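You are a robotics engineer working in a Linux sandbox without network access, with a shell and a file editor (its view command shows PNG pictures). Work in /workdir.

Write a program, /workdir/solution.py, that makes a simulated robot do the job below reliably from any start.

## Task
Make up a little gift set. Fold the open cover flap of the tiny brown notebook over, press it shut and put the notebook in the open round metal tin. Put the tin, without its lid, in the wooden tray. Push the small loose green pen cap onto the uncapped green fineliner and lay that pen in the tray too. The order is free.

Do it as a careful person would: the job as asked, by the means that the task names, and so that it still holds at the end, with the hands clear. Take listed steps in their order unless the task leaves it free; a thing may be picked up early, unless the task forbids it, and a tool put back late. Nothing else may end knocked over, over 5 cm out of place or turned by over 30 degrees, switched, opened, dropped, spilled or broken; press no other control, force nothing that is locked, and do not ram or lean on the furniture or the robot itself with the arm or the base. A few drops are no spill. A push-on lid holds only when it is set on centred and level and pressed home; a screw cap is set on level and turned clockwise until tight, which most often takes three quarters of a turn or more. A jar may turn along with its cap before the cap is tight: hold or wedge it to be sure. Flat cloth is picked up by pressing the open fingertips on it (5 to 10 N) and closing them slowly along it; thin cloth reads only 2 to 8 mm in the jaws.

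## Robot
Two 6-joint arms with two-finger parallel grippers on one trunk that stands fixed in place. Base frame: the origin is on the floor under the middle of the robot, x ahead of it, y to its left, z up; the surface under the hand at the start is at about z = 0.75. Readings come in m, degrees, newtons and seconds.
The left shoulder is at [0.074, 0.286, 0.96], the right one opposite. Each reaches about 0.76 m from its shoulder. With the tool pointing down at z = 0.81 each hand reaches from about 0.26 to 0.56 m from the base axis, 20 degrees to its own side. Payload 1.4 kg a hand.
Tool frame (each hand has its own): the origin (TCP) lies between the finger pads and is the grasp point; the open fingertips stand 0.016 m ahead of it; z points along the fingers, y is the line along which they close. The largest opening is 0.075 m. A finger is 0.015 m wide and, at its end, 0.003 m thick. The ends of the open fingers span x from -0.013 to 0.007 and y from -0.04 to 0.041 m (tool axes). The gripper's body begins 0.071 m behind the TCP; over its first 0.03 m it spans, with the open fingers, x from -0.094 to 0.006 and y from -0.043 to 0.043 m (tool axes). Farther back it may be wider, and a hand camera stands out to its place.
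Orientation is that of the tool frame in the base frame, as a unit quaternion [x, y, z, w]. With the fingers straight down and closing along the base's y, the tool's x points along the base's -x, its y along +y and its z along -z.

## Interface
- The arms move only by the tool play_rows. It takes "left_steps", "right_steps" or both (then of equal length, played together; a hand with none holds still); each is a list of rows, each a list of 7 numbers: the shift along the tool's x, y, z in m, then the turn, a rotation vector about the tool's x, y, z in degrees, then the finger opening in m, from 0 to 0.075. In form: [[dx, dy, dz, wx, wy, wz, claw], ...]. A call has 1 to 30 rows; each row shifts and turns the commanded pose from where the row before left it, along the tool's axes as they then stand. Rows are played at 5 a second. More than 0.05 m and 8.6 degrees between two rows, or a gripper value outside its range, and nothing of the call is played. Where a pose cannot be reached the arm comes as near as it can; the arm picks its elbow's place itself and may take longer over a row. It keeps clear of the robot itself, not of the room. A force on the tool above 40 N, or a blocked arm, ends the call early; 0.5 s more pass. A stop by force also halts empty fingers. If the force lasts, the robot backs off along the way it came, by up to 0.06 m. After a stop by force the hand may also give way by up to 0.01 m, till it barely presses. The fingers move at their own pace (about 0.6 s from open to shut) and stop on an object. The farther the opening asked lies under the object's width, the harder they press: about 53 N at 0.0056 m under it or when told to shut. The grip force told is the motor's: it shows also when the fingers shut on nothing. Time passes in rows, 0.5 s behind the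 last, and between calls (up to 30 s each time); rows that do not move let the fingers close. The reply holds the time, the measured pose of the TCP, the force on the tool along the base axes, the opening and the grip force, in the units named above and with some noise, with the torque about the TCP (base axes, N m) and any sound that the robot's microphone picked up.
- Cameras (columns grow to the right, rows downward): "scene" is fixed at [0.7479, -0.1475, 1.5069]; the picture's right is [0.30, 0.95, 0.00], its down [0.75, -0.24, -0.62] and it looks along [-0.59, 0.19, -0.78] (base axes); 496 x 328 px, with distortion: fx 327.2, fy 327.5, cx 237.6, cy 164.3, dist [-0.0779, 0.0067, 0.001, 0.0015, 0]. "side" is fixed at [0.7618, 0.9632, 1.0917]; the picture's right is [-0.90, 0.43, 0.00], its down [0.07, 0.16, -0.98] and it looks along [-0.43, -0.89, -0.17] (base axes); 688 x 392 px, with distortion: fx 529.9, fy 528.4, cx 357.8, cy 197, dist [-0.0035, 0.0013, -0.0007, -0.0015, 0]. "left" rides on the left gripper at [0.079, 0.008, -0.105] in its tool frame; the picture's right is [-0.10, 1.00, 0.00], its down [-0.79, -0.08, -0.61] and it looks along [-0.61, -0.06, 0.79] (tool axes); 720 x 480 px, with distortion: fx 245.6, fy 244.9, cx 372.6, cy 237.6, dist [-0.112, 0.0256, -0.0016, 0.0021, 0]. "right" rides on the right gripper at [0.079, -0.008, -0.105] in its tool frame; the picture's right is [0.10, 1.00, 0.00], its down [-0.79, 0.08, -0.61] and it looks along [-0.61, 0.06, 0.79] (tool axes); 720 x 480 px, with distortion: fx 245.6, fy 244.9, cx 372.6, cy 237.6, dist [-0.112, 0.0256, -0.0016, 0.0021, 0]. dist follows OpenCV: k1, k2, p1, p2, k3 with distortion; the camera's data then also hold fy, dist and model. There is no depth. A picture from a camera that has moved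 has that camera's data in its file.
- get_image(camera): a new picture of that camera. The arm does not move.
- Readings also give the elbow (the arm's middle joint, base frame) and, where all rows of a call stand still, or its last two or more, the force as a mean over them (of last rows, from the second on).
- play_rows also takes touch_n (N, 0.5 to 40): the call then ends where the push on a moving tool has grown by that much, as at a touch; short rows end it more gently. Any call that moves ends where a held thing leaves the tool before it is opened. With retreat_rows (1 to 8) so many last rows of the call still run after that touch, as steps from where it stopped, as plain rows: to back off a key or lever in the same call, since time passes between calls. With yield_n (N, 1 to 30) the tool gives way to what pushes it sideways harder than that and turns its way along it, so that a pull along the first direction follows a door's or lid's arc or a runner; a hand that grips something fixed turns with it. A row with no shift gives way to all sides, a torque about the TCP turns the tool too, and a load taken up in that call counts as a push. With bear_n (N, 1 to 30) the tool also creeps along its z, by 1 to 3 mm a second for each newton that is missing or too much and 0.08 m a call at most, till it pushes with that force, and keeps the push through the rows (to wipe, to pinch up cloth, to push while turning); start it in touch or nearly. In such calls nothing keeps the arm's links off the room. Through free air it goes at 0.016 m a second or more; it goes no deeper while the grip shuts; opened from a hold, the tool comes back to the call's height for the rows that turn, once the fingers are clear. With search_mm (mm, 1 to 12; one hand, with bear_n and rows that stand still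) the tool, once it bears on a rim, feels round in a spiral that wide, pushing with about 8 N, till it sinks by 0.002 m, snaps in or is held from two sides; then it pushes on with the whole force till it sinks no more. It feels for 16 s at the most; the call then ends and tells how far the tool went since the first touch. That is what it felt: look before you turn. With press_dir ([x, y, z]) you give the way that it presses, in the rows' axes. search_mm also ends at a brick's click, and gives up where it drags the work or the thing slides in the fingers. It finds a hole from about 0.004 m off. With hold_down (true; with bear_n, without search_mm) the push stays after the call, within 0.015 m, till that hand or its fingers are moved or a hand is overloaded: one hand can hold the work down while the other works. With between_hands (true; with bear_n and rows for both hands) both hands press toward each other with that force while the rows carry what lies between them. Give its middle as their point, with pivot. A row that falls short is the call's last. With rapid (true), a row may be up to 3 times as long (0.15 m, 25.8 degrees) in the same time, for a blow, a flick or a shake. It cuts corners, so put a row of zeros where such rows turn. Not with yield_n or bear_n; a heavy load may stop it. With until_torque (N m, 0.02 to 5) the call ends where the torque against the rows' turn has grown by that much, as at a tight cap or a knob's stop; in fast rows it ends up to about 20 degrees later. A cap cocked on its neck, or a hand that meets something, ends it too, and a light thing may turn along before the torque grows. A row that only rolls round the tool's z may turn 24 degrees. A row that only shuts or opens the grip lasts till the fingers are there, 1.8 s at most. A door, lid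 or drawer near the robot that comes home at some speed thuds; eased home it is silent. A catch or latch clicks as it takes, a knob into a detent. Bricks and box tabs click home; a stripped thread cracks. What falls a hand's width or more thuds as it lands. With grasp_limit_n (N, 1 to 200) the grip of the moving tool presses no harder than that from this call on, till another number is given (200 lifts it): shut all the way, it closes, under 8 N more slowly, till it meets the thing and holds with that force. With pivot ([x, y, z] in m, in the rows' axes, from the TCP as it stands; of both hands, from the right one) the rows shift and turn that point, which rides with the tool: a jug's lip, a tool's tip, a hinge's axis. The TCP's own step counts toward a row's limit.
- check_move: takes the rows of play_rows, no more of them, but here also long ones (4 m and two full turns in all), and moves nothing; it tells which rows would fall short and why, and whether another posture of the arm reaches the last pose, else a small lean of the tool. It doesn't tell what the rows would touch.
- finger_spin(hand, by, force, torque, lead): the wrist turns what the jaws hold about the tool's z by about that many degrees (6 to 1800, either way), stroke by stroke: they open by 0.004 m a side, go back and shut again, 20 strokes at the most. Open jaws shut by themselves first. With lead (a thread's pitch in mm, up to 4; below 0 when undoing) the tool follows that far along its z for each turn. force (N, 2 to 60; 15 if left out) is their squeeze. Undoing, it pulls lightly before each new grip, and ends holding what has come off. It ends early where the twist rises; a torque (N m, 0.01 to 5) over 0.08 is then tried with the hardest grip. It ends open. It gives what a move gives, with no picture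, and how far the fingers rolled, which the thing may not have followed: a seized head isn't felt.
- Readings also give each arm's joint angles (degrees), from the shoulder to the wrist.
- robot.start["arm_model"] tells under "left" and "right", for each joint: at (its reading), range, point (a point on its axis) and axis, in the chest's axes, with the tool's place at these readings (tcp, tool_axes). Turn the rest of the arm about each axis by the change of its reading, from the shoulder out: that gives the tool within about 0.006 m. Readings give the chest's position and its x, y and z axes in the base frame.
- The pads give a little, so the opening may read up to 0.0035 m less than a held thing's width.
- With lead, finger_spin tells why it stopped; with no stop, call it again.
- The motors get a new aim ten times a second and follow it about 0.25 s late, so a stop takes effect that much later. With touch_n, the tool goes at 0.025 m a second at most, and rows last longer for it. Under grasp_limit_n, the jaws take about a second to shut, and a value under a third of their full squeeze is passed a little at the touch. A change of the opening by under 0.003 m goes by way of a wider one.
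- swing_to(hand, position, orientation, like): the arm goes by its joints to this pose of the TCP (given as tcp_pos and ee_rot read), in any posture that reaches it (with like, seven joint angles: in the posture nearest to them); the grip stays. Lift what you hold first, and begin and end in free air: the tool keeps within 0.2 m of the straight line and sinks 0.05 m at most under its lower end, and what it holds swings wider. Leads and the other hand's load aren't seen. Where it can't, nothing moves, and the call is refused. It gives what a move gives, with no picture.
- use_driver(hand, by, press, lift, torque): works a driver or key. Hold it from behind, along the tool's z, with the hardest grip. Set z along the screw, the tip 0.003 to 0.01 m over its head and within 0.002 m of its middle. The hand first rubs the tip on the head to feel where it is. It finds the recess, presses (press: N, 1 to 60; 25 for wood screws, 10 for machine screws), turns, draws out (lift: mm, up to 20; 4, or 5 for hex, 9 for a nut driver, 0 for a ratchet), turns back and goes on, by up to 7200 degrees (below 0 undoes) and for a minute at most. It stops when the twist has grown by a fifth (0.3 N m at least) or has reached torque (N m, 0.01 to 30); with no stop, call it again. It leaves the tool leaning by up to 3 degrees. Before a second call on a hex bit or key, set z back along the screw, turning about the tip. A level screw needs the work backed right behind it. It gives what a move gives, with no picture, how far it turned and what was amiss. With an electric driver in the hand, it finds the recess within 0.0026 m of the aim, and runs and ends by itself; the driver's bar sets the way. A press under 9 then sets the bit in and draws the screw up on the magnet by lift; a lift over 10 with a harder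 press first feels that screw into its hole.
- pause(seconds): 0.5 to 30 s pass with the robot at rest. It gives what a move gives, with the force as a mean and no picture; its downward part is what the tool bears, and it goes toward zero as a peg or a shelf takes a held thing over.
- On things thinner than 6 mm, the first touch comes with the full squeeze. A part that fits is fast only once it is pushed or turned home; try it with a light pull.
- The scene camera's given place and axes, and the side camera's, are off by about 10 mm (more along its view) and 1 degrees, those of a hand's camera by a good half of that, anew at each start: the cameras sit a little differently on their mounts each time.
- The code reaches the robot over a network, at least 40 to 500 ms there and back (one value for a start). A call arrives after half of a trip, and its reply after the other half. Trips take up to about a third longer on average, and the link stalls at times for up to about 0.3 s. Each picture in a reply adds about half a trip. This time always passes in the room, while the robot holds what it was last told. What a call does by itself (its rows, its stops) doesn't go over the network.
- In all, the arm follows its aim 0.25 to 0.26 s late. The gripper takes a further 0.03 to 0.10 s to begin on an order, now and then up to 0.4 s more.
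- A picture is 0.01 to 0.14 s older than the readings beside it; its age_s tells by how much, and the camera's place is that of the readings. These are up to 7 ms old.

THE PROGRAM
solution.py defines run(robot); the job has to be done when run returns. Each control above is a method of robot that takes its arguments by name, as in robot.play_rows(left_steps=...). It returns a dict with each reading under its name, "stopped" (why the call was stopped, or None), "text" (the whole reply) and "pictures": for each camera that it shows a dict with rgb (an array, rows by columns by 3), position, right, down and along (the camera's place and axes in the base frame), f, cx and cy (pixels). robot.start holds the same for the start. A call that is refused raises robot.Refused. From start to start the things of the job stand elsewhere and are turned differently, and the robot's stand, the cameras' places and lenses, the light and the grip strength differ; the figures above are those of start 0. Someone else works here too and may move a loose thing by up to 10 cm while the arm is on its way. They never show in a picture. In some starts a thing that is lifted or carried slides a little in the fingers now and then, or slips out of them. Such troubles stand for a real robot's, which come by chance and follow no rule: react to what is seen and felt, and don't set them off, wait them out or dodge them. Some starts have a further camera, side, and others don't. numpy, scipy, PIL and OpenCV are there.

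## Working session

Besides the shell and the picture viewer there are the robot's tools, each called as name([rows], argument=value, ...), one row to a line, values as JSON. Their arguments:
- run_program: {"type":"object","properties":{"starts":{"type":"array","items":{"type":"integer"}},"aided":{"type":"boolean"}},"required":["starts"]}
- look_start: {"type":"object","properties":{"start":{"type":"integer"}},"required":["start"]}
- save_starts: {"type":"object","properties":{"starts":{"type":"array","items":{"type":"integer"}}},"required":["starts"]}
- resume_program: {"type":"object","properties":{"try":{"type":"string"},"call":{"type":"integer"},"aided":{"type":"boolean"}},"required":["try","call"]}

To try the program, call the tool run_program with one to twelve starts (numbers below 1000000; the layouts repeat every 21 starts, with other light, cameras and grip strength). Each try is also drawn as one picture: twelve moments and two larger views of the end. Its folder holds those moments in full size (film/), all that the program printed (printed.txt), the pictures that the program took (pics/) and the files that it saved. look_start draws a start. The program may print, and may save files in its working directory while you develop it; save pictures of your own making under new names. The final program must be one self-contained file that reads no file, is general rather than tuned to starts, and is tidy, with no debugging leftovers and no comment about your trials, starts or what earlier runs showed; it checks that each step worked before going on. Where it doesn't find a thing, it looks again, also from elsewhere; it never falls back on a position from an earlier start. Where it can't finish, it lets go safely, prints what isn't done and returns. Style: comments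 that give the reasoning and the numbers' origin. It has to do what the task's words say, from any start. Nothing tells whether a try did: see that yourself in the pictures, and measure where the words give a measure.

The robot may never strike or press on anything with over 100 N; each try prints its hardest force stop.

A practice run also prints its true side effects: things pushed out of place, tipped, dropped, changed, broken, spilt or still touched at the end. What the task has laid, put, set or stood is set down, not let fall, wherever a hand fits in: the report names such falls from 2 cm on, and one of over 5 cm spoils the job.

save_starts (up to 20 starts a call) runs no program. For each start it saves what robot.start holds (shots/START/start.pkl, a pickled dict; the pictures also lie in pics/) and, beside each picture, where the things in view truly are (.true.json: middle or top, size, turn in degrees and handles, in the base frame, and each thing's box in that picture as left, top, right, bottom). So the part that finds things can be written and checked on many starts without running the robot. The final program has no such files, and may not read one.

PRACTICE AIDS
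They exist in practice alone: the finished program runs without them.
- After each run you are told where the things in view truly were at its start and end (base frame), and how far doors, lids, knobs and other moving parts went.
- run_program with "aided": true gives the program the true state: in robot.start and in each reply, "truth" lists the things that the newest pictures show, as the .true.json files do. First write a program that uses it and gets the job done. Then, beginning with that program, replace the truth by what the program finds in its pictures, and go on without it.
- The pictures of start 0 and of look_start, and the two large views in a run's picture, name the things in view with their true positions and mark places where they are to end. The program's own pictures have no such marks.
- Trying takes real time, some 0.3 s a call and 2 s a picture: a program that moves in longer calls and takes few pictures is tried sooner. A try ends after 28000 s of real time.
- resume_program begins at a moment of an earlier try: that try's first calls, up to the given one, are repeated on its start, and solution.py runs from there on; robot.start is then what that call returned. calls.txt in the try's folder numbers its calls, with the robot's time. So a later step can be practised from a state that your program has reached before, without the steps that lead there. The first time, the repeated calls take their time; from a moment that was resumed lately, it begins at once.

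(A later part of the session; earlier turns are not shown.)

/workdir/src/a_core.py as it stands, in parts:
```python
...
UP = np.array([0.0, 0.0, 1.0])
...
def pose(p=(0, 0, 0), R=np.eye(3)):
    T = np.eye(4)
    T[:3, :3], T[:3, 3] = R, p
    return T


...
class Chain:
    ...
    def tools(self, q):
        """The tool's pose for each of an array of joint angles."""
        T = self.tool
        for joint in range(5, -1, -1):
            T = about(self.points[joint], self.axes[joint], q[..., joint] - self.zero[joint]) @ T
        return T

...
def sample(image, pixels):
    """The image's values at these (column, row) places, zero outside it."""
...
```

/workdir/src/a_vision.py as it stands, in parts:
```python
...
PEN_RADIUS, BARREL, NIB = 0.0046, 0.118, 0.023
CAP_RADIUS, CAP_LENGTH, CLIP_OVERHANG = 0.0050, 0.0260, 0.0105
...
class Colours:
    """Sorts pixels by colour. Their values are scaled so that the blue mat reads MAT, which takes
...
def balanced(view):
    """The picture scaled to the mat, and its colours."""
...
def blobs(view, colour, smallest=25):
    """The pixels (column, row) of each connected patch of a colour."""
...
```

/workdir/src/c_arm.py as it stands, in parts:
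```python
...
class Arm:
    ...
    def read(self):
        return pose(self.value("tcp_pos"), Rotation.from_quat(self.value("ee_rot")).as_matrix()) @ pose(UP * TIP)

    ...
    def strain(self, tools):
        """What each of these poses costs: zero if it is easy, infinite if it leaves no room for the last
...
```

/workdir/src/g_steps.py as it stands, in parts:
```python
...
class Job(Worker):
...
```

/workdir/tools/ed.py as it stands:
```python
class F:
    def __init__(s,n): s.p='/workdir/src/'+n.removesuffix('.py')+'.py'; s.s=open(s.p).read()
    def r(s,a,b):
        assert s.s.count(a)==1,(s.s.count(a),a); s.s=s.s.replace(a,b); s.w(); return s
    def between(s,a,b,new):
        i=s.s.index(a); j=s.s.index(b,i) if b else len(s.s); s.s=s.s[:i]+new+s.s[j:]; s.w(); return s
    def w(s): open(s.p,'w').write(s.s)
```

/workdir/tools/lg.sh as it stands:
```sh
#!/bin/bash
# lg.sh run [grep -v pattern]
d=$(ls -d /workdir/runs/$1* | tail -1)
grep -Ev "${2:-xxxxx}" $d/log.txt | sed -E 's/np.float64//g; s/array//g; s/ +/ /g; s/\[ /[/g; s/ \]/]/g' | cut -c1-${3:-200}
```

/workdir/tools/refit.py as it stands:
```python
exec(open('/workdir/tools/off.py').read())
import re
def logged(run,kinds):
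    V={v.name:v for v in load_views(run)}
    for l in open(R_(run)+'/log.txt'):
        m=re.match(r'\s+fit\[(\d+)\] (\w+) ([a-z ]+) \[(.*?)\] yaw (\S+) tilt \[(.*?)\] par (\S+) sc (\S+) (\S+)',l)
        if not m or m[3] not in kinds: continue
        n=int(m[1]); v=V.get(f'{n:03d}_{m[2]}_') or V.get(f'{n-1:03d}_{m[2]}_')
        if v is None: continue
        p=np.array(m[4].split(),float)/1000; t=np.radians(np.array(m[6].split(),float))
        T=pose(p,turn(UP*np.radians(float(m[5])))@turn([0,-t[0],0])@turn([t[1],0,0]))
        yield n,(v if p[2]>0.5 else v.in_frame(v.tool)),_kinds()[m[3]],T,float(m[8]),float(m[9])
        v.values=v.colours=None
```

```bash
cd /workdir && cat > /tmp/e.py <<'E'
exec(open('/workdir/tools/ed.py').read())
f=F('d_plan')
f.r('''        cost = np.maximum(arm.strain(tools), arm.strain(pose(UP * 0.05) @ tools))
''','''        if tools.size > 60000:      # a few thousand poses at a time keep the memory small
            return np.concatenate([self.cost(arm, half, opening, ignoring) for half in np.array_split(tools, 2)])
        cost = np.maximum(arm.strain(tools), arm.strain(pose(UP * 0.05) @ tools))
''')
f.between('''        away = np.linalg.norm(self.grid[:, :, None''','''    def distance_to''','''        for point in points:
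            self.maps["clutter"] = np.minimum(self.maps["clutter"], np.linalg.norm((self.grid - point)[..., :2], axis=-1))

''')
f.r("np.linspace(-BARREL, CAP_LENGTH, 25)","np.linspace(-BARREL, CAP_LENGTH, 19)")
f=F('a_vision')
f.between('''        self.notebook = self.brown | self.white''','''def blobs(''','''        self.notebook = self.brown | self.white
        self.sheen = (red > 1.1 * green) & ~self.notebook

    def hiding(self, colour):
        """What may hide part of a thing of this colour: what lies in it, the black grippers, the lamp's shine on it."""
        if colour == "wood":
            return ~(self.mat | self.wood)
        return self.dark | (self.glare if colour == "green" else self.sheen)


def mat_gain(rgb):
    """The factors that make the mat, which fills most of every picture, read as Colours expects it."""
    some = rgb[::4, ::4].reshape(-1, 3).astype(np.float32)
    blueness = (some[:, 2] + 10) / (some[:, 0] + 10)
    return Colours.MAT / np.maximum(np.median(some[blueness >= min(1.25, np.percentile(blueness, 95))], axis=0), 1)


''')
f.r("getattr(balanced(view)[1], colour)","getattr(view.colours, colour)")
f.r("        values, colours = balanced(view)\n","").r("colours.hiding[colour]","view.colours.hiding(colour)").r("profile = sample(values,","profile = sample(view.values,")
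f=F('a_core')
f.r('''        self.values = self.colours = None
''','''        self.gain = mat_gain(self.rgb)
        self.colours = Colours(cv2.GaussianBlur(self.values, (0, 0), 0.9), 246 * self.gain)
''')
f.r('''    def correct(self, errors, mount):''','''    @property
    def values(self):
        return cv2.transform(self.rgb.astype(np.float32), np.diag(self.gain))

    def correct(self, errors, mount):''')
f.r("        balanced(self)\n","")
F('b_afind').r("balanced(seen.view)[0]","seen.view.values").r("balanced(view)[0]","view.values")
F('d_plan').r("balanced(view)[1].mat","view.colours.mat")
F('dev').r("v.values=v.colours=v.edges=None;","v.gain=mat_gain(v.rgb); v.colours=Colours(cv2.GaussianBlur(v.values,(0,0),0.9),246*v.gain);")
F('e9').r("        Job(rig,desk)","        del views; Job(rig,desk)")
E
python /tmp/e.py && sed -i '/v.values=v.colours=None/d' tools/refit.py && sed -i 's/tracemalloc.start(); //' /tmp/m.py && python /tmp/m.py | sed 's/peak MB 0//' | tr '\n' ';'; echo; tools/lg.sh 029_start11 'nudge|lower|TRUE' 140 | sed -n '/measured/,/TROUBLE/p' | sed '/TROUBLE/q' | grep -v fit | awk '!/slide/ || NR%4==0' | cut -c1-120; echo; tools/lg.sh 029_start17 'nudge|lower' 140 | sed -n '/measured/,/eased/p' | sed '/eased/q' | awk '!/slide/ || NR%3==0'| cut -c1-120
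```

```text
base (115, 115);calib  cpu 29.8 (339, 479);desk  cpu 6.9 (341, 479);(321, 479);pen_places  cpu 0.1 (321, 479);ways_to  cpu 0.5 (321, 479);stopovers  cpu 1.4 (321, 479);tin ways  cpu 0.2 (321, 479);tin stop  cpu 2.3 (321, 479);clutter  cpu 0.1 (321, 479);
[218] measured [40.7 -8. 5.8] [1. -1.2] F 0.5 0.6 lead [2. -0. -5.] [-1. 0. 3.]
[223] measured [36.7 1.4 -0.7] [0.5 -1.3] F 1.6 -0.0 lead [-1. -2. -7.] [-1. 0. 3.]
[229] measured [35.9 0.3 -1.8] [1. -1.3] F -1.2 0.0 lead [-0. 3. 8.] [-1. -0. 3.]
[239] measured [35.3 -0.1 0.5] [0.8 -3.7] F -1.7 1.8 lead [2. 1. 9.] [-1. -0. 2.]
CHECKPOINT lined call 239 t 351.5
[242] slide [31.2 0.4 0.2] [-0.1 0.1] F 0.1 -0.6 lead [-2. -1. -5.] [-1. -0. 2.]
[246] slide [21.1 0.7 0.4] [-0. 0.] F 1.8 -1.5 lead [-1. -1. -5.] [-1. -0. 2.]
[250] slide [13.6 -0.4 0.7] [-0. -0.1] F 1.0 -1.0 lead [-3. 1. 3.] [-0. -0. 2.]
[254] slide [7.9 0. -0.2] [-0.5 0.3] F 2.0 -0.3 lead [-7. 3. 1.] [-0. 1. 2.]
[258] push [-0.6 -0.1 -1.4] [0.4 -0.] F 2.7 -6.5 lead [-18. 4. 4.] [10. -1. 2.]
[259] push [-2. -0.2 -0.9] [0.5 -0.2] F 4.1 -0.1 lead [-29. 2. 6.] [20. -2. 1.]
[260] push [-3.1 -0.3 -0.9] [0.2 -0.2] F 6.3 -5.5 lead [-40. 2. 9.] [29. -3. 2.]
[261] push [-4.8 -0.6 -1.3] [0.2 0.1] F 10.0 -8.0 lead [-51. 0. 10.] [39. -5. 1.]
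[262] push [-6. -0.4 -0.4] [0.4 0.2] F 7.7 -2.0 lead [-62. -2. 11.] [48. -6. 2.]
[263] push [-7.1 -0.8 -1.1] [-0. 0.1] F 9.8 -11.9 lead [-73. -4. 13.] [58. -7. 3.]
[264] push [-9.5 -1.2 -1.1] [0.2 -0.1] F 11.1 -8.8 lead [-84. -6. 16.] [65. -10. 6.]
[265] push [-10.1 -1.7 -1.] [0.1 0.1] F 10.5 -10.9 lead [-95. -8. 19.] [74. -11. 9.]
[266] push [-11.8 -1.6 -1.3] [0.2 -0.1] F 14.6 -7.5 lead [-106. -10. 23.] [82. -13. 13.]
 call 267 play_rows t 383.3 {'stopped': 'stopped in row 3 (left hand): the arm was blocked; the commanded pose is now th
 call 268 swing_to t 384.2 {'stops so far': 1}
 call 269 swing_to t 385.2 {'stops so far': 1}
 call 270 play_rows t 387.5 {'stops so far': 1}
[270] eased [-0.2 -1.6 -1.3] [-2. 2.5] F 0.2 0.0 lead [-1. -0. 0.] [0. 0. -0.]
 call 271 play_rows t 388.9 {'stops so far': 1}
[271] push [3.7 -1.4 -0.5] [-2.2 2.6] F -1.3 -7.2 lead [5. -1. -1.] [-5. -0. 1.]
 call 272 play_rows t 390.2 {'stops so far': 1}
[272] push [5.4 -1.3 0.3] [-2.5 2.6] F -0.7 12.0 lead [12. -2. -2.] [-10. 1. 2.]
 call 273 play_rows t 391.5 {'stops so far': 1}
[273] push [6.8 -0.9 0.4] [-2.8 2.9] F -4.2 4.7 lead [20. -3. -2.] [-16. 1. 4.]
 call 274 play_rows t 392.8 {'stops so far': 1}
[274] push [50.3 -6.5 1.4] [-7.9 7.4] F -1.6 6.0 lead [2. -2. 1.] [-4. 0. 6.]
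 call 275 play_rows t 395.1 {'stops so far': 1}
[275] eased [48.1 -6.1 -1.4] [-7.5 7.1] F -0.9 8.7 lead [1. 1. 3.] [-2. 0. 1.]
 call 276 play_rows t 396.5 {'stops so far': 1}
 call 277 play_rows t 398.0 {'stops so far': 1}
TROUBLE the move ended early (stopped in row 3 (left hand): the arm was blocked; the commanded pose is now the measured 

[190] measured [44.5 -0.9 2.5] [3.7 -6.1] F -1.2 4.4 lead [3. -0. -6.] [2. -2. -3.]
 fit[193] left pen [398.7 -137.4 797.4] yaw -154.0 tilt [-0.5 -29.7] par 0.0 sc 0.85 0.29
 fit[193] right pen [398.2 -139.1 795.7] yaw -154.9 tilt [-0.1 -29.7] par 0.0 sc 0.86 0.7
 fit[193] left cap [364. -157.7 788.5] yaw -154.8 tilt [0.6 64.4] par 0.0 sc 0.8 0.83
 fit[193] right cap [367.1 -150.7 792.3] yaw -155.7 tilt [-0.7 50.3] par 0.0 sc 0.84 0.28
[193] measured [34. -0.6 -1.2] [0.2 -0.6] F -0.3 3.2 lead [1. 4. 8.] [2. -2. -3.]
CHECKPOINT lined call 193 t 302.8
[195] slide [27.3 -0.4 0.8] [0.2 0.2] F 0.3 2.5 lead [-0. 3. 2.] [2. -2. -3.]
[198] slide [20.3 -0.7 0.1] [0.1 0.1] F 0.8 3.3 lead [-1. 0. -4.] [2. -2. -2.]
[201] slide [15.1 0.8 0.4] [-0.2 0.2] F -0.4 3.3 lead [-3. 1. 3.] [3. -2. -2.]
[204] slide [9.8 -0.2 0.5] [0. 0.1] F 0.3 3.2 lead [-5. -1. 2.] [4. -2. -2.]
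[207] slide [7.6 -0.5 -0.] [-0.5 0.] F 2.7 2.7 lead [-9. 0. 1.] [4. -2. -2.]
[210] slide [5.6 -0.2 0.2] [-0.4 0.4] F 3.4 3.7 lead [-12. 1. 0.] [6. -2. -1.]
[213] slide [4. -0.4 0.3] [-0.3 -0.] F 2.1 3.5 lead [-15. 1. 0.] [9. -3. -1.]
[214] push [1.2 -0.8 -0.8] [0.2 -0.5] F 4.1 -5.0 lead [-24. 1. 2.] [19. -3. -1.]
[215] push [-2. -1.7 -1.1] [1.1 -0.4] F 4.7 -6.3 lead [-32. 2. 4.] [28. -4. 0.]
[216] push [-3.5 -1.1 -1.1] [0.6 -0.2] F 8.0 -2.4 lead [-43. 2. 7.] [36. -4. 2.]
[217] push [-5. -1.8 -1.1] [0.4 -0.2] F 6.8 -6.3 lead [-53. 1. 9.] [45. -6. 4.]
[218] push [-6.4 -2.3 -1.7] [0.4 -0.4] F 9.9 -4.2 lead [-63. -0. 12.] [54. -8. 6.]
[219] push [-8.3 -2.4 -1.4] [-0. -0.1] F 10.6 -13.2 lead [-73. -1. 15.] [62. -10. 9.]
[220] push [-9.6 -2.6 -1.8] [0.1 -0.2] F 12.5 -6.6 lead [-82. -3. 18.] [72. -13. 12.]
[221] push [-11. -2.7 -2.4] [0.1 -0.1] F 15.0 -14.0 lead [-91. -4. 21.] [81. -14. 15.]
[222] push [-12.6 -3. -2.] [-0.3 -0.] F 14.9 -13.4 lead [-101. -6. 25.] [90. -16. 19.]
[223] push [-14.6 -3. -2.] [-0.1 -0.4] F 17.1 -16.0 lead [-111. -7. 28.] [96. -18. 24.]
[224] push [-17. -3. -1.7] [-0.3 -0.8] F 19.8 -17.0 lead [-122. -8. 32.] [102. -19. 29.]
[225] push [-18. -2.9 -2.1] [-0.5 -0.1] F 19.6 -18.0 lead [-132. -10. 35.] [110. -20. 34.]
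[226] eased [-2.4 -1.9 -1.6] [-1.6 2.1] F 1.6 -0.7 lead [-11. 2. 1.] [8. 2. 0.]
```

```bash
cd /workdir && ls && wc -l src/*.py && cat tools/b.sh && cat src/e9.py && ls runs | tail -20
```

```text
pics
runs
shots
solution.py
src
src_v1
src_v2
src_v3
start0
tools
v
   268 src/a_core.py
   178 src/a_vision.py
   181 src/b_afind.py
   126 src/b_calib.py
   276 src/c_arm.py
   344 src/d_plan.py
    95 src/dev.py
    18 src/e1.py
    10 src/e10.py
    16 src/e11.py
    19 src/e12.py
     7 src/e13.py
    18 src/e2.py
     8 src/e3.py
    21 src/e4.py
    22 src/e5.py
    15 src/e6.py
    47 src/e7.py
    21 src/e8.py
     7 src/e9.py
   311 src/f_job.py
   245 src/g_steps.py
    87 src/lib0.py
  2340 total
#!/bin/bash
cd /workdir; cat $(ls src/[a-y]_*.py | LC_ALL=C sort) src/dev.py src/$1.py > solution.py; python -c "import ast;ast.parse(open('solution.py').read())"
def run(robot):
    robot=DevRobot(robot); rig=Rig(robot)
    try:
        views=survey(rig); DEV_save('survey',[_plain(v) for v in views])
        calibrate(rig.arms,views); desk=Desk(views); DEV({k.name:mm(apply(T,k.middle)) for k,T in desk.poses.items()}); DEV_state(rig,'calib',desk)
        del views; Job(rig,desk).complete()
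    except Exception: DEV(traceback.format_exc())
027_start4
027_start6
027_start8
027_start9
028_start0
028_start1
028_start10
028_start3
028_start6
028_start7
029_start11
029_start12
029_start13
029_start14
029_start15
029_start16
029_start17
029_start18
029_start19
029_start20
```

```bash
cd /workdir && cat src/g_steps.py
```

```text
# ---------------------------------------------------------------- capping

ON_AXIS = 0.0015        # near enough: the nib's cone guides the mouth from twice as far off


def crossing(seen, point):
    """Where the rays to one point of a thing meet. One camera alone is unsure of the depth."""
    origins = [one.view.camera[:3, 3] for one in seen]
    rays = [unit(apply(one.pose, point) - origin) for one, origin in zip(seen, origins)]
    across = [np.eye(3) - np.outer(ray, ray) for ray in rays]
    return np.linalg.solve(sum(across), sum(A @ origin for A, origin in zip(across, origins)))


class Capping:
    """The right hand holds the pen, with its shoulder at place; the left brings the cap."""

    def __init__(self, rig, place):
        self.rig, self.left, self.right = rig, rig.left, rig.right
        self.place, self.axis = place, place[:3, 0]

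    @property
    def mouth(self):
        """Where the cap's mouth is, in the pen's frame."""
        return apply(inverse(self.right.load_pose), self.left.load_pose[:3, 3])

    @property
    def lead(self):
        """How far the left hand's command lies beyond it, toward the pen."""
        return (self.left.read - self.left.command)[:3, 3] @ self.axis

    def cap_at(self, gap):
        """The left hand's pose with the cap on the pen's axis, this far short of home."""
        pen = self.right.load_pose
        return aimed(self.place @ CAP_LEAN, apply(pen, [gap, 0, 0]), pen[:3, 0]) @ self.left.grasp

    def stand_by(self):
        """Hold the cap where the two cameras can turn past each other."""
        self.left.move(self.place @ pose([FIRST_GAP + 0.005, -0.06, 0]) @ CAP_LEAN @ self.left.grasp, 0.1)

    def measure(self):
        """See with both cameras how pen and cap lie in the fingers."""
        views = [arm.look() for arm in self.rig.arms]
        for arm, marks in ((self.right, (-0.03, 0.02)), (self.left, (0.0, 0.025))):
            guess = arm.load_pose
            seen = [track(view, arm.load, guess, [0.004, 0.004, 0.004, arm.load.roll, 0.05, 0.05]) for view in views]
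            if not all(seen):
                raise Trouble(f"the {arm.load.name} is not to be seen in the {arm.side} hand")
            near, far = (crossing(seen, [x, 0, 0]) for x in marks)
            axis = unit(far - near)
            arm.grasp = inverse(aimed(guess, near - marks[0] * axis, axis)) @ arm.pose
        DEV_rel(self, "measured")

    def line_up(self):
        self.stand_by()
        self.right.reach(self.place @ PEN_LEAN @ self.right.grasp, 0.003)
        self.left.reach(self.cap_at(FIRST_GAP + 0.004), 0.002, 0.05)
        for _ in range(6):
            self.measure()
            if np.linalg.norm(self.mouth[1:]) < ON_AXIS:
                return
            self.left.reach(self.cap_at(FIRST_GAP), 0.001)
        raise Trouble("the cap could not be lined up with the pen")

    def slide_on(self):
        """Feed the cap over the nib in small steps. Till the nib is inside, it waits while it is off the axis."""
        for _ in range(45):
            gap = self.mouth[0]
            if gap < 0.004 or self.lead > 0.015:        # 2.5 N: more than it takes to slide
                break
            step = 0.003 * (gap < NIB - 0.003 or np.linalg.norm(self.mouth[1:]) < ON_AXIS)
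            self.left.play([self.left.nudged(self.cap_at(gap - step), gap > 0.015)])
            DEV_rel(self, "slide")
        if self.mouth[0] > 0.008:
            raise Trouble("the cap did not slide over the nib")

    def press(self, step, done):
        """Push the hands together, by so many newtons more each time, till done() holds; tells whether it does.
        The cap only snaps home while it is straight, so each step also brings both back onto the axis."""
        pen_hand, cap_hand = self.right.pose, self.left.pose
        for _ in range(12):
            along = (self.left.pose - cap_hand - self.right.pose + pen_hand)[:3, 3] @ self.axis
            goals = {self.right: pen_hand, self.left: shifted(cap_hand, along * self.axis)}
            self.rig.play({arm: arm.rows_through([arm.pushing(arm.nudged(goal, False), -arm.sign * share * step * self.axis)
                                                  for share in (1 / 3, 2 / 3, 1)]) for arm, goal in goals.items()})
            DEV_rel(self, "push")
            if done():
                break
        finished = done()
        self.ease()
        return finished

    def push_home(self):
        self.rig.sounds = ""
        if not self.press(1.5, lambda: "snap" in self.rig.sounds):      # it takes about 10 N
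            raise Trouble("the cap did not snap home")

    def ease(self):
        self.rig.play({arm: arm.rows_through(arm.easing()) for arm in self.rig.arms})
        DEV_rel(self, "eased")

    def part(self):
        """Take the cap back off, so that each hand can lay its load down."""
        self.rig.regain()
        self.ease()
        if np.linalg.norm(self.mouth[1:]) < 0.03:
            if self.mouth[0] < NIB:
                self.press(-1.0, lambda: self.mouth[0] > NIB)
            self.left.move(self.cap_at(FIRST_GAP + 0.005), 0.03)
            self.stand_by()


# ---------------------------------------------------------------- the job

# The way of the shut fingertips in the notebook's frame: y, z (m) and their lean (degrees). They reach
# under the cover and push it upright. Then they lean over its free edge and come down with it:
# the long lever and the downward rub keep the light notebook from sliding away.
FOLD = [(-0.058, 0.023, 35), (-0.028, 0.023, 30), (-0.019, 0.025, -5), (-0.010, 0.024, -20), (-0.001, 0.019, -20),
        (0.005, 0.014, -10)]


def fingertip_strokes(way, yaws):
    """The poses along a way of the shut fingertips, for each way to hold the hand."""
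    return np.array([[pose([0, y, z], turn([np.radians(lean), 0, 0]) @ pointing_down(yaw, pitch)) @ pose([-0.003, 0, 0])
                      for y, z, lean in way] for yaw in yaws for pitch in PITCHES])


class Job(Worker):
    cover_pressed = False

    def over_cover(self, kind, strokes):
        """Bring shut fingers over where the best of these strokes begins; returns the arm and that stroke."""
        desk = self.desk
        for _ in range(4):
            book = desk.poses[kind]
            costs = {arm: desk.cost(arm, book @ strokes, 0.0, kind).max(axis=1) + graded(strokes[:, -1]).costs
                     + 0.3 * np.linalg.norm(book @ strokes[:, 0] - arm.pose, axis=(1, 2)) for arm in self.rig.arms}
            arm = min(costs, key=lambda arm: costs[arm].min())
            DEV("cover", arm.side, costs[arm].min().round(1))
            if not np.isfinite(costs[arm].min()):
                raise Trouble("no hand can get at the notebook's cover")
            stroke = strokes[costs[arm].argmin()]
            self.travel(arm, raised(book @ stroke[0], HOVER), 0.0)
            if not self.spot(arm.look(), kind):
                self.find(kind)
            elif not differs(desk.poses[kind], book, 0.015, 12):
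                return arm, desk.poses[kind] @ stroke
        raise Trouble("the notebook was not seen twice in one place")

    def stroke_cover(self, kind, strokes, force):
        """Go through a stroke, then press the cover down."""
        arm, stroke = self.over_cover(kind, strokes)
        arm.reach(stroke[0], 0.002)
        for step in stroke[1:]:
            arm.move(step, 0.03)
        short = arm.lower(at_height(stroke[-1], self.desk.poses[kind][2, 3] + BOOK_TOP), press=force)
        DEV("pressed", mm(short))
        self.rise(arm, TABLE + HOVER + 0.01)

    def cap_pen(self):
        desk, left, right = self.desk, self.rig.left, self.rig.right
        ways = {BARE_PEN: lambda: {right: Choices(PEN_GRASP)}, LOOSE_CAP: lambda: {left: Choices(CAP_GRASP)}}
        self.find(LOOSE_CAP)
        for kind in (BARE_PEN, LOOSE_CAP):
            self.make_reachable(kind, ways[kind])
        capping = Capping(self.rig, capping_place(desk, self.rig))
        self.take(BARE_PEN, ways[BARE_PEN])
        right.move(capping.place @ PEN_LEAN @ right.grasp, 0.1)
        self.check_load(right, right.look())
        self.take(LOOSE_CAP, ways[LOOSE_CAP])
        try:
            capping.line_up()
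            DEV_state(self.rig, "lined", desk); DEV_capping(capping)
            capping.slide_on()
            capping.push_home()
        except Trouble:
            capping.part()
            raise
        capping.ease()
        DEV_look(right, CAPPED_PEN)
        left.load, right.load = None, CAPPED_PEN
        del desk.poses[BARE_PEN], desk.poses[LOOSE_CAP]
        left.grip(0.04)
        left.move(left.pose @ pose([-0.02, 0, -0.05]), 0.05)
        left.move(shifted(left.pose, capping.place[:3, :3] @ [0, -0.1, 0.02]))
        onward = ways_to(desk, CAPPED_PEN, self.rig.arms, pen_places(desk))
        places = stopovers(desk, CAPPED_PEN, onward, apply(capping.place, CAPPED_PEN.middle))
        self.put(right, lambda: places)

    def pack_notebook(self):
        if self.find(OPEN_BOOK, SHUT_BOOK) is OPEN_BOOK:
            self.stroke_cover(OPEN_BOOK, fingertip_strokes(FOLD, (0, np.pi)), 5)
            if self.find(SHUT_BOOK, OPEN_BOOK) is OPEN_BOOK:
                raise Trouble("the notebook's cover is still open")
            DEV_true(*DEV_NAMES["shut notebook"]); DEV_state(self.rig, "fold", self.desk)
        if self.bring(SHUT_BOOK, book_places, TIN):
            self.cover_pressed = False
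        self.bring(TIN, tin_places, WOODEN_TRAY)
        if not self.cover_pressed:      # rubbing down the tin's wall may have lifted the cover by a few degrees
            self.stroke_cover(SHUT_BOOK, fingertip_strokes([(0.006, 0.016, 0)], YAWS), 3)
            self.cover_pressed = True
            DEV_look(self.rig.left, SHUT_BOOK)

    def pack_pen(self):
        self.find(WOODEN_TRAY)
        if self.find(BARE_PEN, CAPPED_PEN) is BARE_PEN:
            self.cap_pen()
            if self.find(BARE_PEN, CAPPED_PEN) is BARE_PEN:
                raise Trouble("the cap has not stayed on the pen")
            DEV_true(*DEV_NAMES["capped pen"]); DEV_state(self.rig, "cap", self.desk)
        self.bring(CAPPED_PEN, pen_places, WOODEN_TRAY, *[TIN] * (TIN in self.desk.poses))

    def free_hands(self):
        for arm in self.rig.arms:
            for choosy in (True, True, True, False, False):
                try:
                    self.rig.regain()
                    self.free_hand(arm, choosy)
                    break
                except Trouble as trouble:
                    print(f"While freeing the {arm.side} hand: {trouble}."); DEV("TROUBLE freeing", trouble)

    def persist(self, part, tries):
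        """Go at a part of the job till it is done. Each go begins by looking how far it has got.
        Returns None, or the trouble that was too much."""
        last = None
        for _ in range(tries):
            try:
                return part()
            except Trouble as trouble:
                last = trouble
                print(f"Setback: {trouble}."); DEV("TROUBLE", trouble); DEV_state(self.rig, f"trouble{_DEVR[0].n}", self.desk)
                self.free_hands()
        return last

    def complete(self):
        parts = {"the shut notebook in the tin, in the tray": self.pack_notebook,
                 "the capped pen in the tray": self.pack_pen}
        for tries in (7, 3):        # the second round sees that all still holds, and mends what does not
            troubles = {name: self.persist(part, tries) for name, part in parts.items()}
        for arm in self.rig.arms:
            self.persist(lambda: self.park(arm), 3)
        for name, trouble in troubles.items():
            print(f"Not done: {name}; {trouble}." if trouble else f"Done: {name}.")
```

```bash
cd /workdir && cat src/f_job.py
```

```text
# ---------------------------------------------------------------- looking

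HOVER = 0.05            # an empty hand looks, and travels, this far over what it is going to touch
CARRY = 0.046           # a load's underside: 15 mm over the rim of the tin in the tray, for the arm's sag


def raised(T, by):
    return shifted(T, UP * by)


def differs(A, B, shift, angle):
    change = difference(A, B)
    return np.linalg.norm(change[:2]) > shift or np.linalg.norm(change[3:]) > np.radians(angle)


class Watcher:
    """Moves the empty hands about, and keeps the desk's record true by their pictures."""

    def __init__(self, rig, desk):
        self.rig, self.desk = rig, desk
        self.latest = None, None        # the last picture of a search, and the readings that it goes with

    @staticmethod
    def rise(arm, height):
        if arm.pose[2, 3] < height - 0.008:
            arm.move(at_height(arm.pose, height), 0.06)

    def park(self, arm):
        if differs(arm.pose, parking_pose(arm), 0.03, 15):
            self.rise(arm, TABLE + 0.08)
            arm.move(parking_pose(arm))

    def make_way(self, arm, point):
        """Take a hand away from where the other is going to work. A load goes no farther than need be:
        with its camera each hand reaches 0.1 m round its fingers."""
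        if not arm.load:
            self.park(arm)
        elif arm.sign * (arm.pose[1, 3] - point[1]) < 0.26:
            arm.move(shifted(arm.pose, [0, point[1] + 0.28 * arm.sign - arm.pose[1, 3], 0]), 0.1)

    def travel(self, arm, goal, opening):
        """Bring an empty hand to a pose, over everything on the way and with the other hand out of it."""
        self.make_way(self.rig.other(arm), goal[:3, 3])
        self.rise(arm, TABLE + HOVER)
        arm.opening = opening
        arm.move(goal, 0.15, rest=1)

    def confirm(self, view, kind, known):
        """A thing that a picture shows where it was, or None. For that, a part of it is enough."""
        if kind is TIN:
            return next((one for one in tin_sightings(view, known[2, 3], 0.005, known) if one.score > 0.6), None)
        if kind in self.desk.riding_with(TIN):
            view = view.through(apply(self.desk.poses[TIN], (TIN_RADIUS - 0.002) * Rim.SPOKES + UP * TIN_HEIGHT))
        seen = track(view, kind, known, [0.01, 0.01, 0.0015, kind.roll, 0, 0.1])
        score = 0.73 if kind.colour == "green" else 0.8     # on a thin thing each pixel of blur counts
        return seen if seen and seen.score > score and seen.in_sight > (0.12 if kind is WOODEN_TRAY else 0.5) else None

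    def sight(self, view, kind, known):
        """A thing as a picture shows it, or None. One that isn't where it was must be in full sight."""
        # The tin hides and mirrors what is near it, and the notebook has nearly the tray's colour.
        masked = {WOODEN_TRAY: (TIN, SHUT_BOOK), CAPPED_PEN: (TIN,)}.get(kind, ())
        in_front = [(one, self.desk.poses[one]) for one in masked if one in self.desk.poses]
        in_front = dict(in_front + [(arm.load, arm.load_pose) for arm in self.rig.arms if arm.load])
        lumps = [lump for one, T in in_front.items() for lump in placed(one.shape, T)]
        view = view.behind(lumps + (placed(fingers(view.width), view.tool) if kind in (TIN, WOODEN_TRAY) else []))
        seen = known is not None and self.confirm(view, kind, known)
        if seen:
            return seen
        support = TABLE if known is None else known[2, 3] - kind.rest
        needed = 0.4 if kind is TIN else 0.65 if masked else 0.9        # part of a circle tells where all of it is
        return next((one for one in sightings(view, kind, support, 0.005) if one.in_sight > needed and
                     (known is None or np.linalg.norm(one.middle - apply(known, kind.middle)) < 0.22)), None)

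    def plausible(self, seen):
        """The open notebook shows its white page, and the shut one does not. The tin's floor may look white, too."""
        if seen.kind is OPEN_BOOK:
            return seen.view.colours.white[tuple(seen.outline.patch.T[::-1])].mean() > 0.05
        return seen.kind is not SHUT_BOOK or self.desk.holds(TIN, seen.middle) or not page_beside(seen)

    def spot(self, view, *states):
        """Note where a picture shows a thing, and in which of its states; returns that state or None."""
        known = self.desk.pose_of(states)
        seen = [one for one in (self.sight(view, kind, known) for kind in states) if one and self.plausible(one)]
        seen = max(seen, key=lambda one: one.score + 0.02 * (one.kind in self.desk.poses), default=None)
        DEV_spot(view, seen.kind if seen else states[0], seen, known)
        if not seen:
            return None
        if seen.kind is TIN:
            self.desk.move(TIN, seen.pose)
        else:
            self.desk.poses[seen.kind] = seen.pose if known is None else known
            self.desk.note(seen.kind, seen.pose)
        for kind in set(states) - {seen.kind}:
            self.desk.poses.pop(kind, None)
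        return seen.kind

    def look_at(self, point, height):
        """A picture of a place. The camera sees best what lies straight under it."""
        tools = np.array([pose([*point[:2], TABLE], pointing_down(yaw, pitch)) @ pose([-0.03, 0, -height])
                          for pitch in PITCHES for yaw in YAWS])
        costs = {arm: self.desk.cost(arm, tools, OPEN) + graded(tools).costs + np.linalg.norm(tools - arm.pose, axis=(1, 2))
                 + 5 * np.linalg.norm(arm.pose[:2, 3] - point[:2]) for arm in self.rig.arms}
        arm = min(costs, key=lambda arm: costs[arm].min())
        if np.isfinite(costs[arm].min()):
            self.travel(arm, tools[costs[arm].argmin()], OPEN)
        return arm.look()

    def search(self, point):
        """Pictures of a place from near and from higher up, then of the whole desk."""
        if point is not None:
            view, reading = self.latest
            if reading is self.rig.reading and np.linalg.norm(view.camera[:2, 3] - point[:2]) < 0.13:
                yield view
            yield self.look_at(point, 0.10)
            yield self.look_at(point, 0.17)
        for arm in self.rig.arms:
            for goal in survey_poses(arm):
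                self.rise(arm, TABLE + 0.08)
                self.travel(arm, goal, OPEN)
                yield arm.look()

    def find(self, *states):
        """Look for a thing, which may be in any of these states, till it is seen; returns its state."""
        if any(arm.load for arm in self.rig.arms):
            raise Trouble(f"the {states[0].name} is not where it was")
        if SHUT_BOOK in states and SHUT_BOOK in self.desk.riding_with(TIN):
            self.find(TIN)
        known = self.desk.pose_of(states)
        for view in self.search(None if known is None else apply(known, states[0].middle)):
            self.latest = view, self.rig.reading
            state = self.spot(view, *states)
            if state:
                return state
        raise Trouble(f"the {states[0].name} is nowhere to be seen")


# ---------------------------------------------------------------- handling things

class Worker(Watcher):
    """Takes and sets down things."""

    def approach(self, kind, ways):
        """Bring the open fingers close over a thing by the cheapest way, following it if it was moved."""
        desk = self.desk
        for _ in range(5):
            cost, arm, grasp = cheapest(desk, kind, ways())
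            DEV("take", kind.name, arm.side, "cost", cost.round(2), "at", mm(grasp[:3, 3]), "pitch", dg(np.arcsin(-grasp[2, 0])))
            if not np.isfinite(cost):
                raise Trouble(f"no hand can take the {kind.name} where it lies")
            planned = desk.poses[kind]
            self.travel(arm, raised(planned @ grasp, HOVER), HANDLING[kind].taking)
            if not self.spot(arm.look(), kind):
                self.find(kind)
            elif not differs(desk.poses[kind], planned, 0.015, 12):
                planned = desk.poses[kind]
                arm.reach(raised(planned @ grasp, 0.022), 0.003)
                if self.spot(arm.look(), kind) and not differs(desk.poses[kind], planned, 0.007, 10):
                    return arm, grasp
        raise Trouble(f"the {kind.name} was not seen twice in one place")

    def take(self, kind, ways):
        """Pick a thing up; returns the arm that holds it."""
        arm, grasp = self.approach(kind, ways)
        goal = self.desk.poses[kind] @ grasp
        if arm.lower(goal, below=-0.001 if kind is TIN else 0.005) > 0.008:
            raise Trouble(f"the fingers met something on their way down to the {kind.name}")
        arm.grip(0.0, HANDLING[kind].squeeze)
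        DEV_arm(arm, "gripped", goal)
        if not HANDLING[kind].fits(arm.width):
            raise Trouble(f"the fingers closed to {1000 * arm.width:.0f} mm, not on the {kind.name}")
        # The fingers have centred the thing between them; along them it is where it lay.
        lack = (arm.pose[:3, 3] - goal[:3, 3]) * [1, 1, kind is TIN]
        arm.load, arm.grasp = kind, grasp @ pose(lack @ goal[:3, :3] * [1, 0, 1])
        self.lift(arm)
        self.check_load(arm, arm.look())
        return arm

    def lift(self, arm):
        self.rise(arm, arm.pose[2, 3] + TABLE + CARRY + arm.load.rest - arm.load_pose[2, 3])

    @staticmethod
    def check_load(arm, view):
        """Feel that a load is still in the fingers, and see how it lies there. It can slide along
        the pads and pivot between them. Of the cap too little shows for one camera."""
        kind = arm.load
        DEV_true(*DEV_NAMES[kind.name])
        if not HANDLING[kind].fits(arm.width):
            raise Trouble(f"the {kind.name} has slipped in the fingers")
        if kind is LOOSE_CAP:
            return
        if kind is TIN:
            x, y, z = arm.grasp[:3, :3].T
            seen = Rim(view.in_frame(view.tool).behind(fingers(view.width))).settle(
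                inverse(arm.grasp), np.array([[*0.008 * x, 0, 0, 0], [*0.008 * z, 0, 0, 0], [0, 0, 0, *0.2 * y]]))
        else:
            # One camera is unsure of depth and tilt: believe in a change of those only if it fits clearly better.
            slid, tilted = (track(view.in_frame(view.tool), kind, inverse(arm.grasp), [0.004, 0.001, depth, kind.roll, tilt, 0.02])
                            for depth, tilt in ((0, 0), (0.001, 0.03)))
            seen = tilted if tilted and tilted.score > 0.05 + (slid.score if slid else 0.7) else slid
        if seen and seen.score > 0.45:
            DEV("   slid", mm(seen.middle - apply(inverse(arm.grasp), kind.middle)), dg(difference(seen.pose, inverse(arm.grasp))[3:]), round(seen.score, 2))
            arm.grasp = inverse(aimed(inverse(arm.grasp), seen.pose[:3, 3], seen.pose[:3, 0]) if kind.roll else seen.pose)

    def carry(self, arm, choices, containers):
        """Bring a load over the best of the places that choices() gives, following the containers
        if they were moved; returns that place."""
        desk, kind = self.desk, arm.load
        for _ in range(4):
            places = choices()
            costs = placing_costs(desk, kind, arm, arm.grasp, places)[:, 0]
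            if not np.isfinite(costs.min()):
                raise Trouble(f"the {arm.side} hand cannot bring the {kind.name} to its place")
            place = places.poses[costs.argmin()]
            DEV("put", kind.name, "cost", costs.min().round(2), mm(place[:3, 3]), dg(heading(place[:3, 0])), "roll", dg(np.arcsin(place[2, 1])))
            self.make_way(self.rig.other(arm), place[:3, 3])
            self.lift(arm)
            arm.move(at_height(place, TABLE + CARRY + kind.rest) @ arm.grasp, 0.1, rest=1)
            view, before = arm.look(), dict(desk.poses)
            self.check_load(arm, view)
            if not containers:
                return place
            if not self.spot(view, containers[0]):
                raise Trouble(f"the {containers[0].name} is not where it was")
            for other in containers[1:]:
                self.spot(view, other)
            if not any(differs(desk.poses[one], before[one], 0.008, 5) for one in containers):
                return desk.poses[containers[0]] @ inverse(before[containers[0]]) @ place
        raise Trouble(f"the {containers[0].name} was not seen twice in one place")

    def put(self, arm, choices, *containers):
        """Set a load down on the mat or in the first of these containers, and draw the hand back."""
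        kind, place = arm.load, self.carry(arm, choices, containers)
        way = way_in(self.desk, kind, place) if containers else [raised(place, 0.033), place]
        arm.reach(way[0] @ arm.grasp)
        for step in way[1:-1]:
            arm.move(step @ arm.grasp, 0.02)
            DEV_arm(arm, "way", step @ arm.grasp)
        short = arm.lower(way[-1] @ arm.grasp)
        DEV_arm(arm, "down", way[-1] @ arm.grasp); DEV_look(arm, kind)
        if short > 0.6 * (containers[0].size[2] - TRAY_FLOOR if containers else TRAY_HEIGHT):     # on a rim
            if not containers:
                self.desk.note_clutter(apply(place, kind.footprint))
            raise Trouble(f"the {kind.name} met something {1000 * short:.0f} mm over its place")
        self.let_go(arm)

    def let_go(self, arm):
        kind, arm.load = arm.load, None
        self.desk.move(kind, arm.load_pose)
        arm.grip(min(OPEN, arm.width + HANDLING[kind].leaving))
        self.rise(arm, TABLE + HOVER + 0.01)

    def make_reachable(self, kind, ways):
        """If none of these ways is good from where a thing lies, lay it where one is."""
        desk = self.desk
        direct = cheapest(desk, kind, ways())[0]
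        if direct > 8:
            places = stopovers(desk, kind, ways(), apply(desk.poses[kind], kind.middle))
            detours = ways_to(desk, kind, self.rig.arms, places)
            DEV("detour", kind.name, direct, cheapest(desk, kind, detours)[0])
            if cheapest(desk, kind, detours)[0] + 4 < direct:
                self.put(self.take(kind, lambda: detours), lambda: places)

    def make_tin_handy(self):
        """If the notebook would go into the tin much more easily elsewhere, stand the tin there."""
        desk, arms = self.desk, self.rig.arms
        direct = filling_cost(desk, arms, desk.poses[TIN][:3, 3])
        if direct > 5:
            places = desk.free_places(TIN, desk.poses[TIN][:3, 3]).best(900)
            spots, which = np.unique(places.poses[:, :3, 3].round(4), axis=0, return_inverse=True)
            places.costs = places.costs + np.array([filling_cost(desk, arms, spot) for spot in spots])[which.ravel()]
            DEV("tin handy", direct, places.costs.min())
            if places.costs.min() + 2 < direct:
                ways = ways_to(desk, TIN, arms, places.best(120))
                self.put(self.take(TIN, lambda: ways), lambda: places)
                self.find(TIN)

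    def lies_in(self, kind, container):
        self.find(container)
        self.find(kind)
        return self.desk.inside(kind, container)

    def bring(self, kind, choices, *containers):
        """Put a thing into the first of these containers, and see that it is there. Tells whether it had to be moved."""
        def ways():
            return ways_to(self.desk, kind, self.rig.arms, choices(self.desk))

        if self.lies_in(kind, containers[0]):
            return False
        if containers[0] is TIN:
            self.make_tin_handy()
        self.make_reachable(kind, ways)
        self.put(self.take(kind, ways), lambda: choices(self.desk), *containers)
        if not self.lies_in(kind, containers[0]):
            raise Trouble(f"the {kind.name} has not come to lie in the {containers[0].name}")
        DEV_true(*DEV_NAMES[kind.name], *DEV_NAMES[containers[0].name]); DEV_state(self.rig, kind.name.split()[-1], self.desk)
        return True

    def free_hand(self, arm, choosy):
        """After trouble: set a load down, on the bare mat or else just where it is, let go and rise."""
        desk, kind = self.desk, arm.load
        if kind and choosy and HANDLING[kind].fits(arm.width):
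            self.put(arm, lambda: desk.free_places(kind, apply(arm.load_pose, kind.middle)))
        elif kind and arm.width > 0.001:
            arm.lower(shifted(arm.pose, UP * (TABLE + kind.rest - arm.load_pose[2, 3])))
        if arm.load:
            self.let_go(arm)
        elif arm.opening < arm.width - 0.001:
            arm.grip(min(OPEN, arm.width + 0.01))
        self.rise(arm, TABLE + HOVER + 0.01)
```

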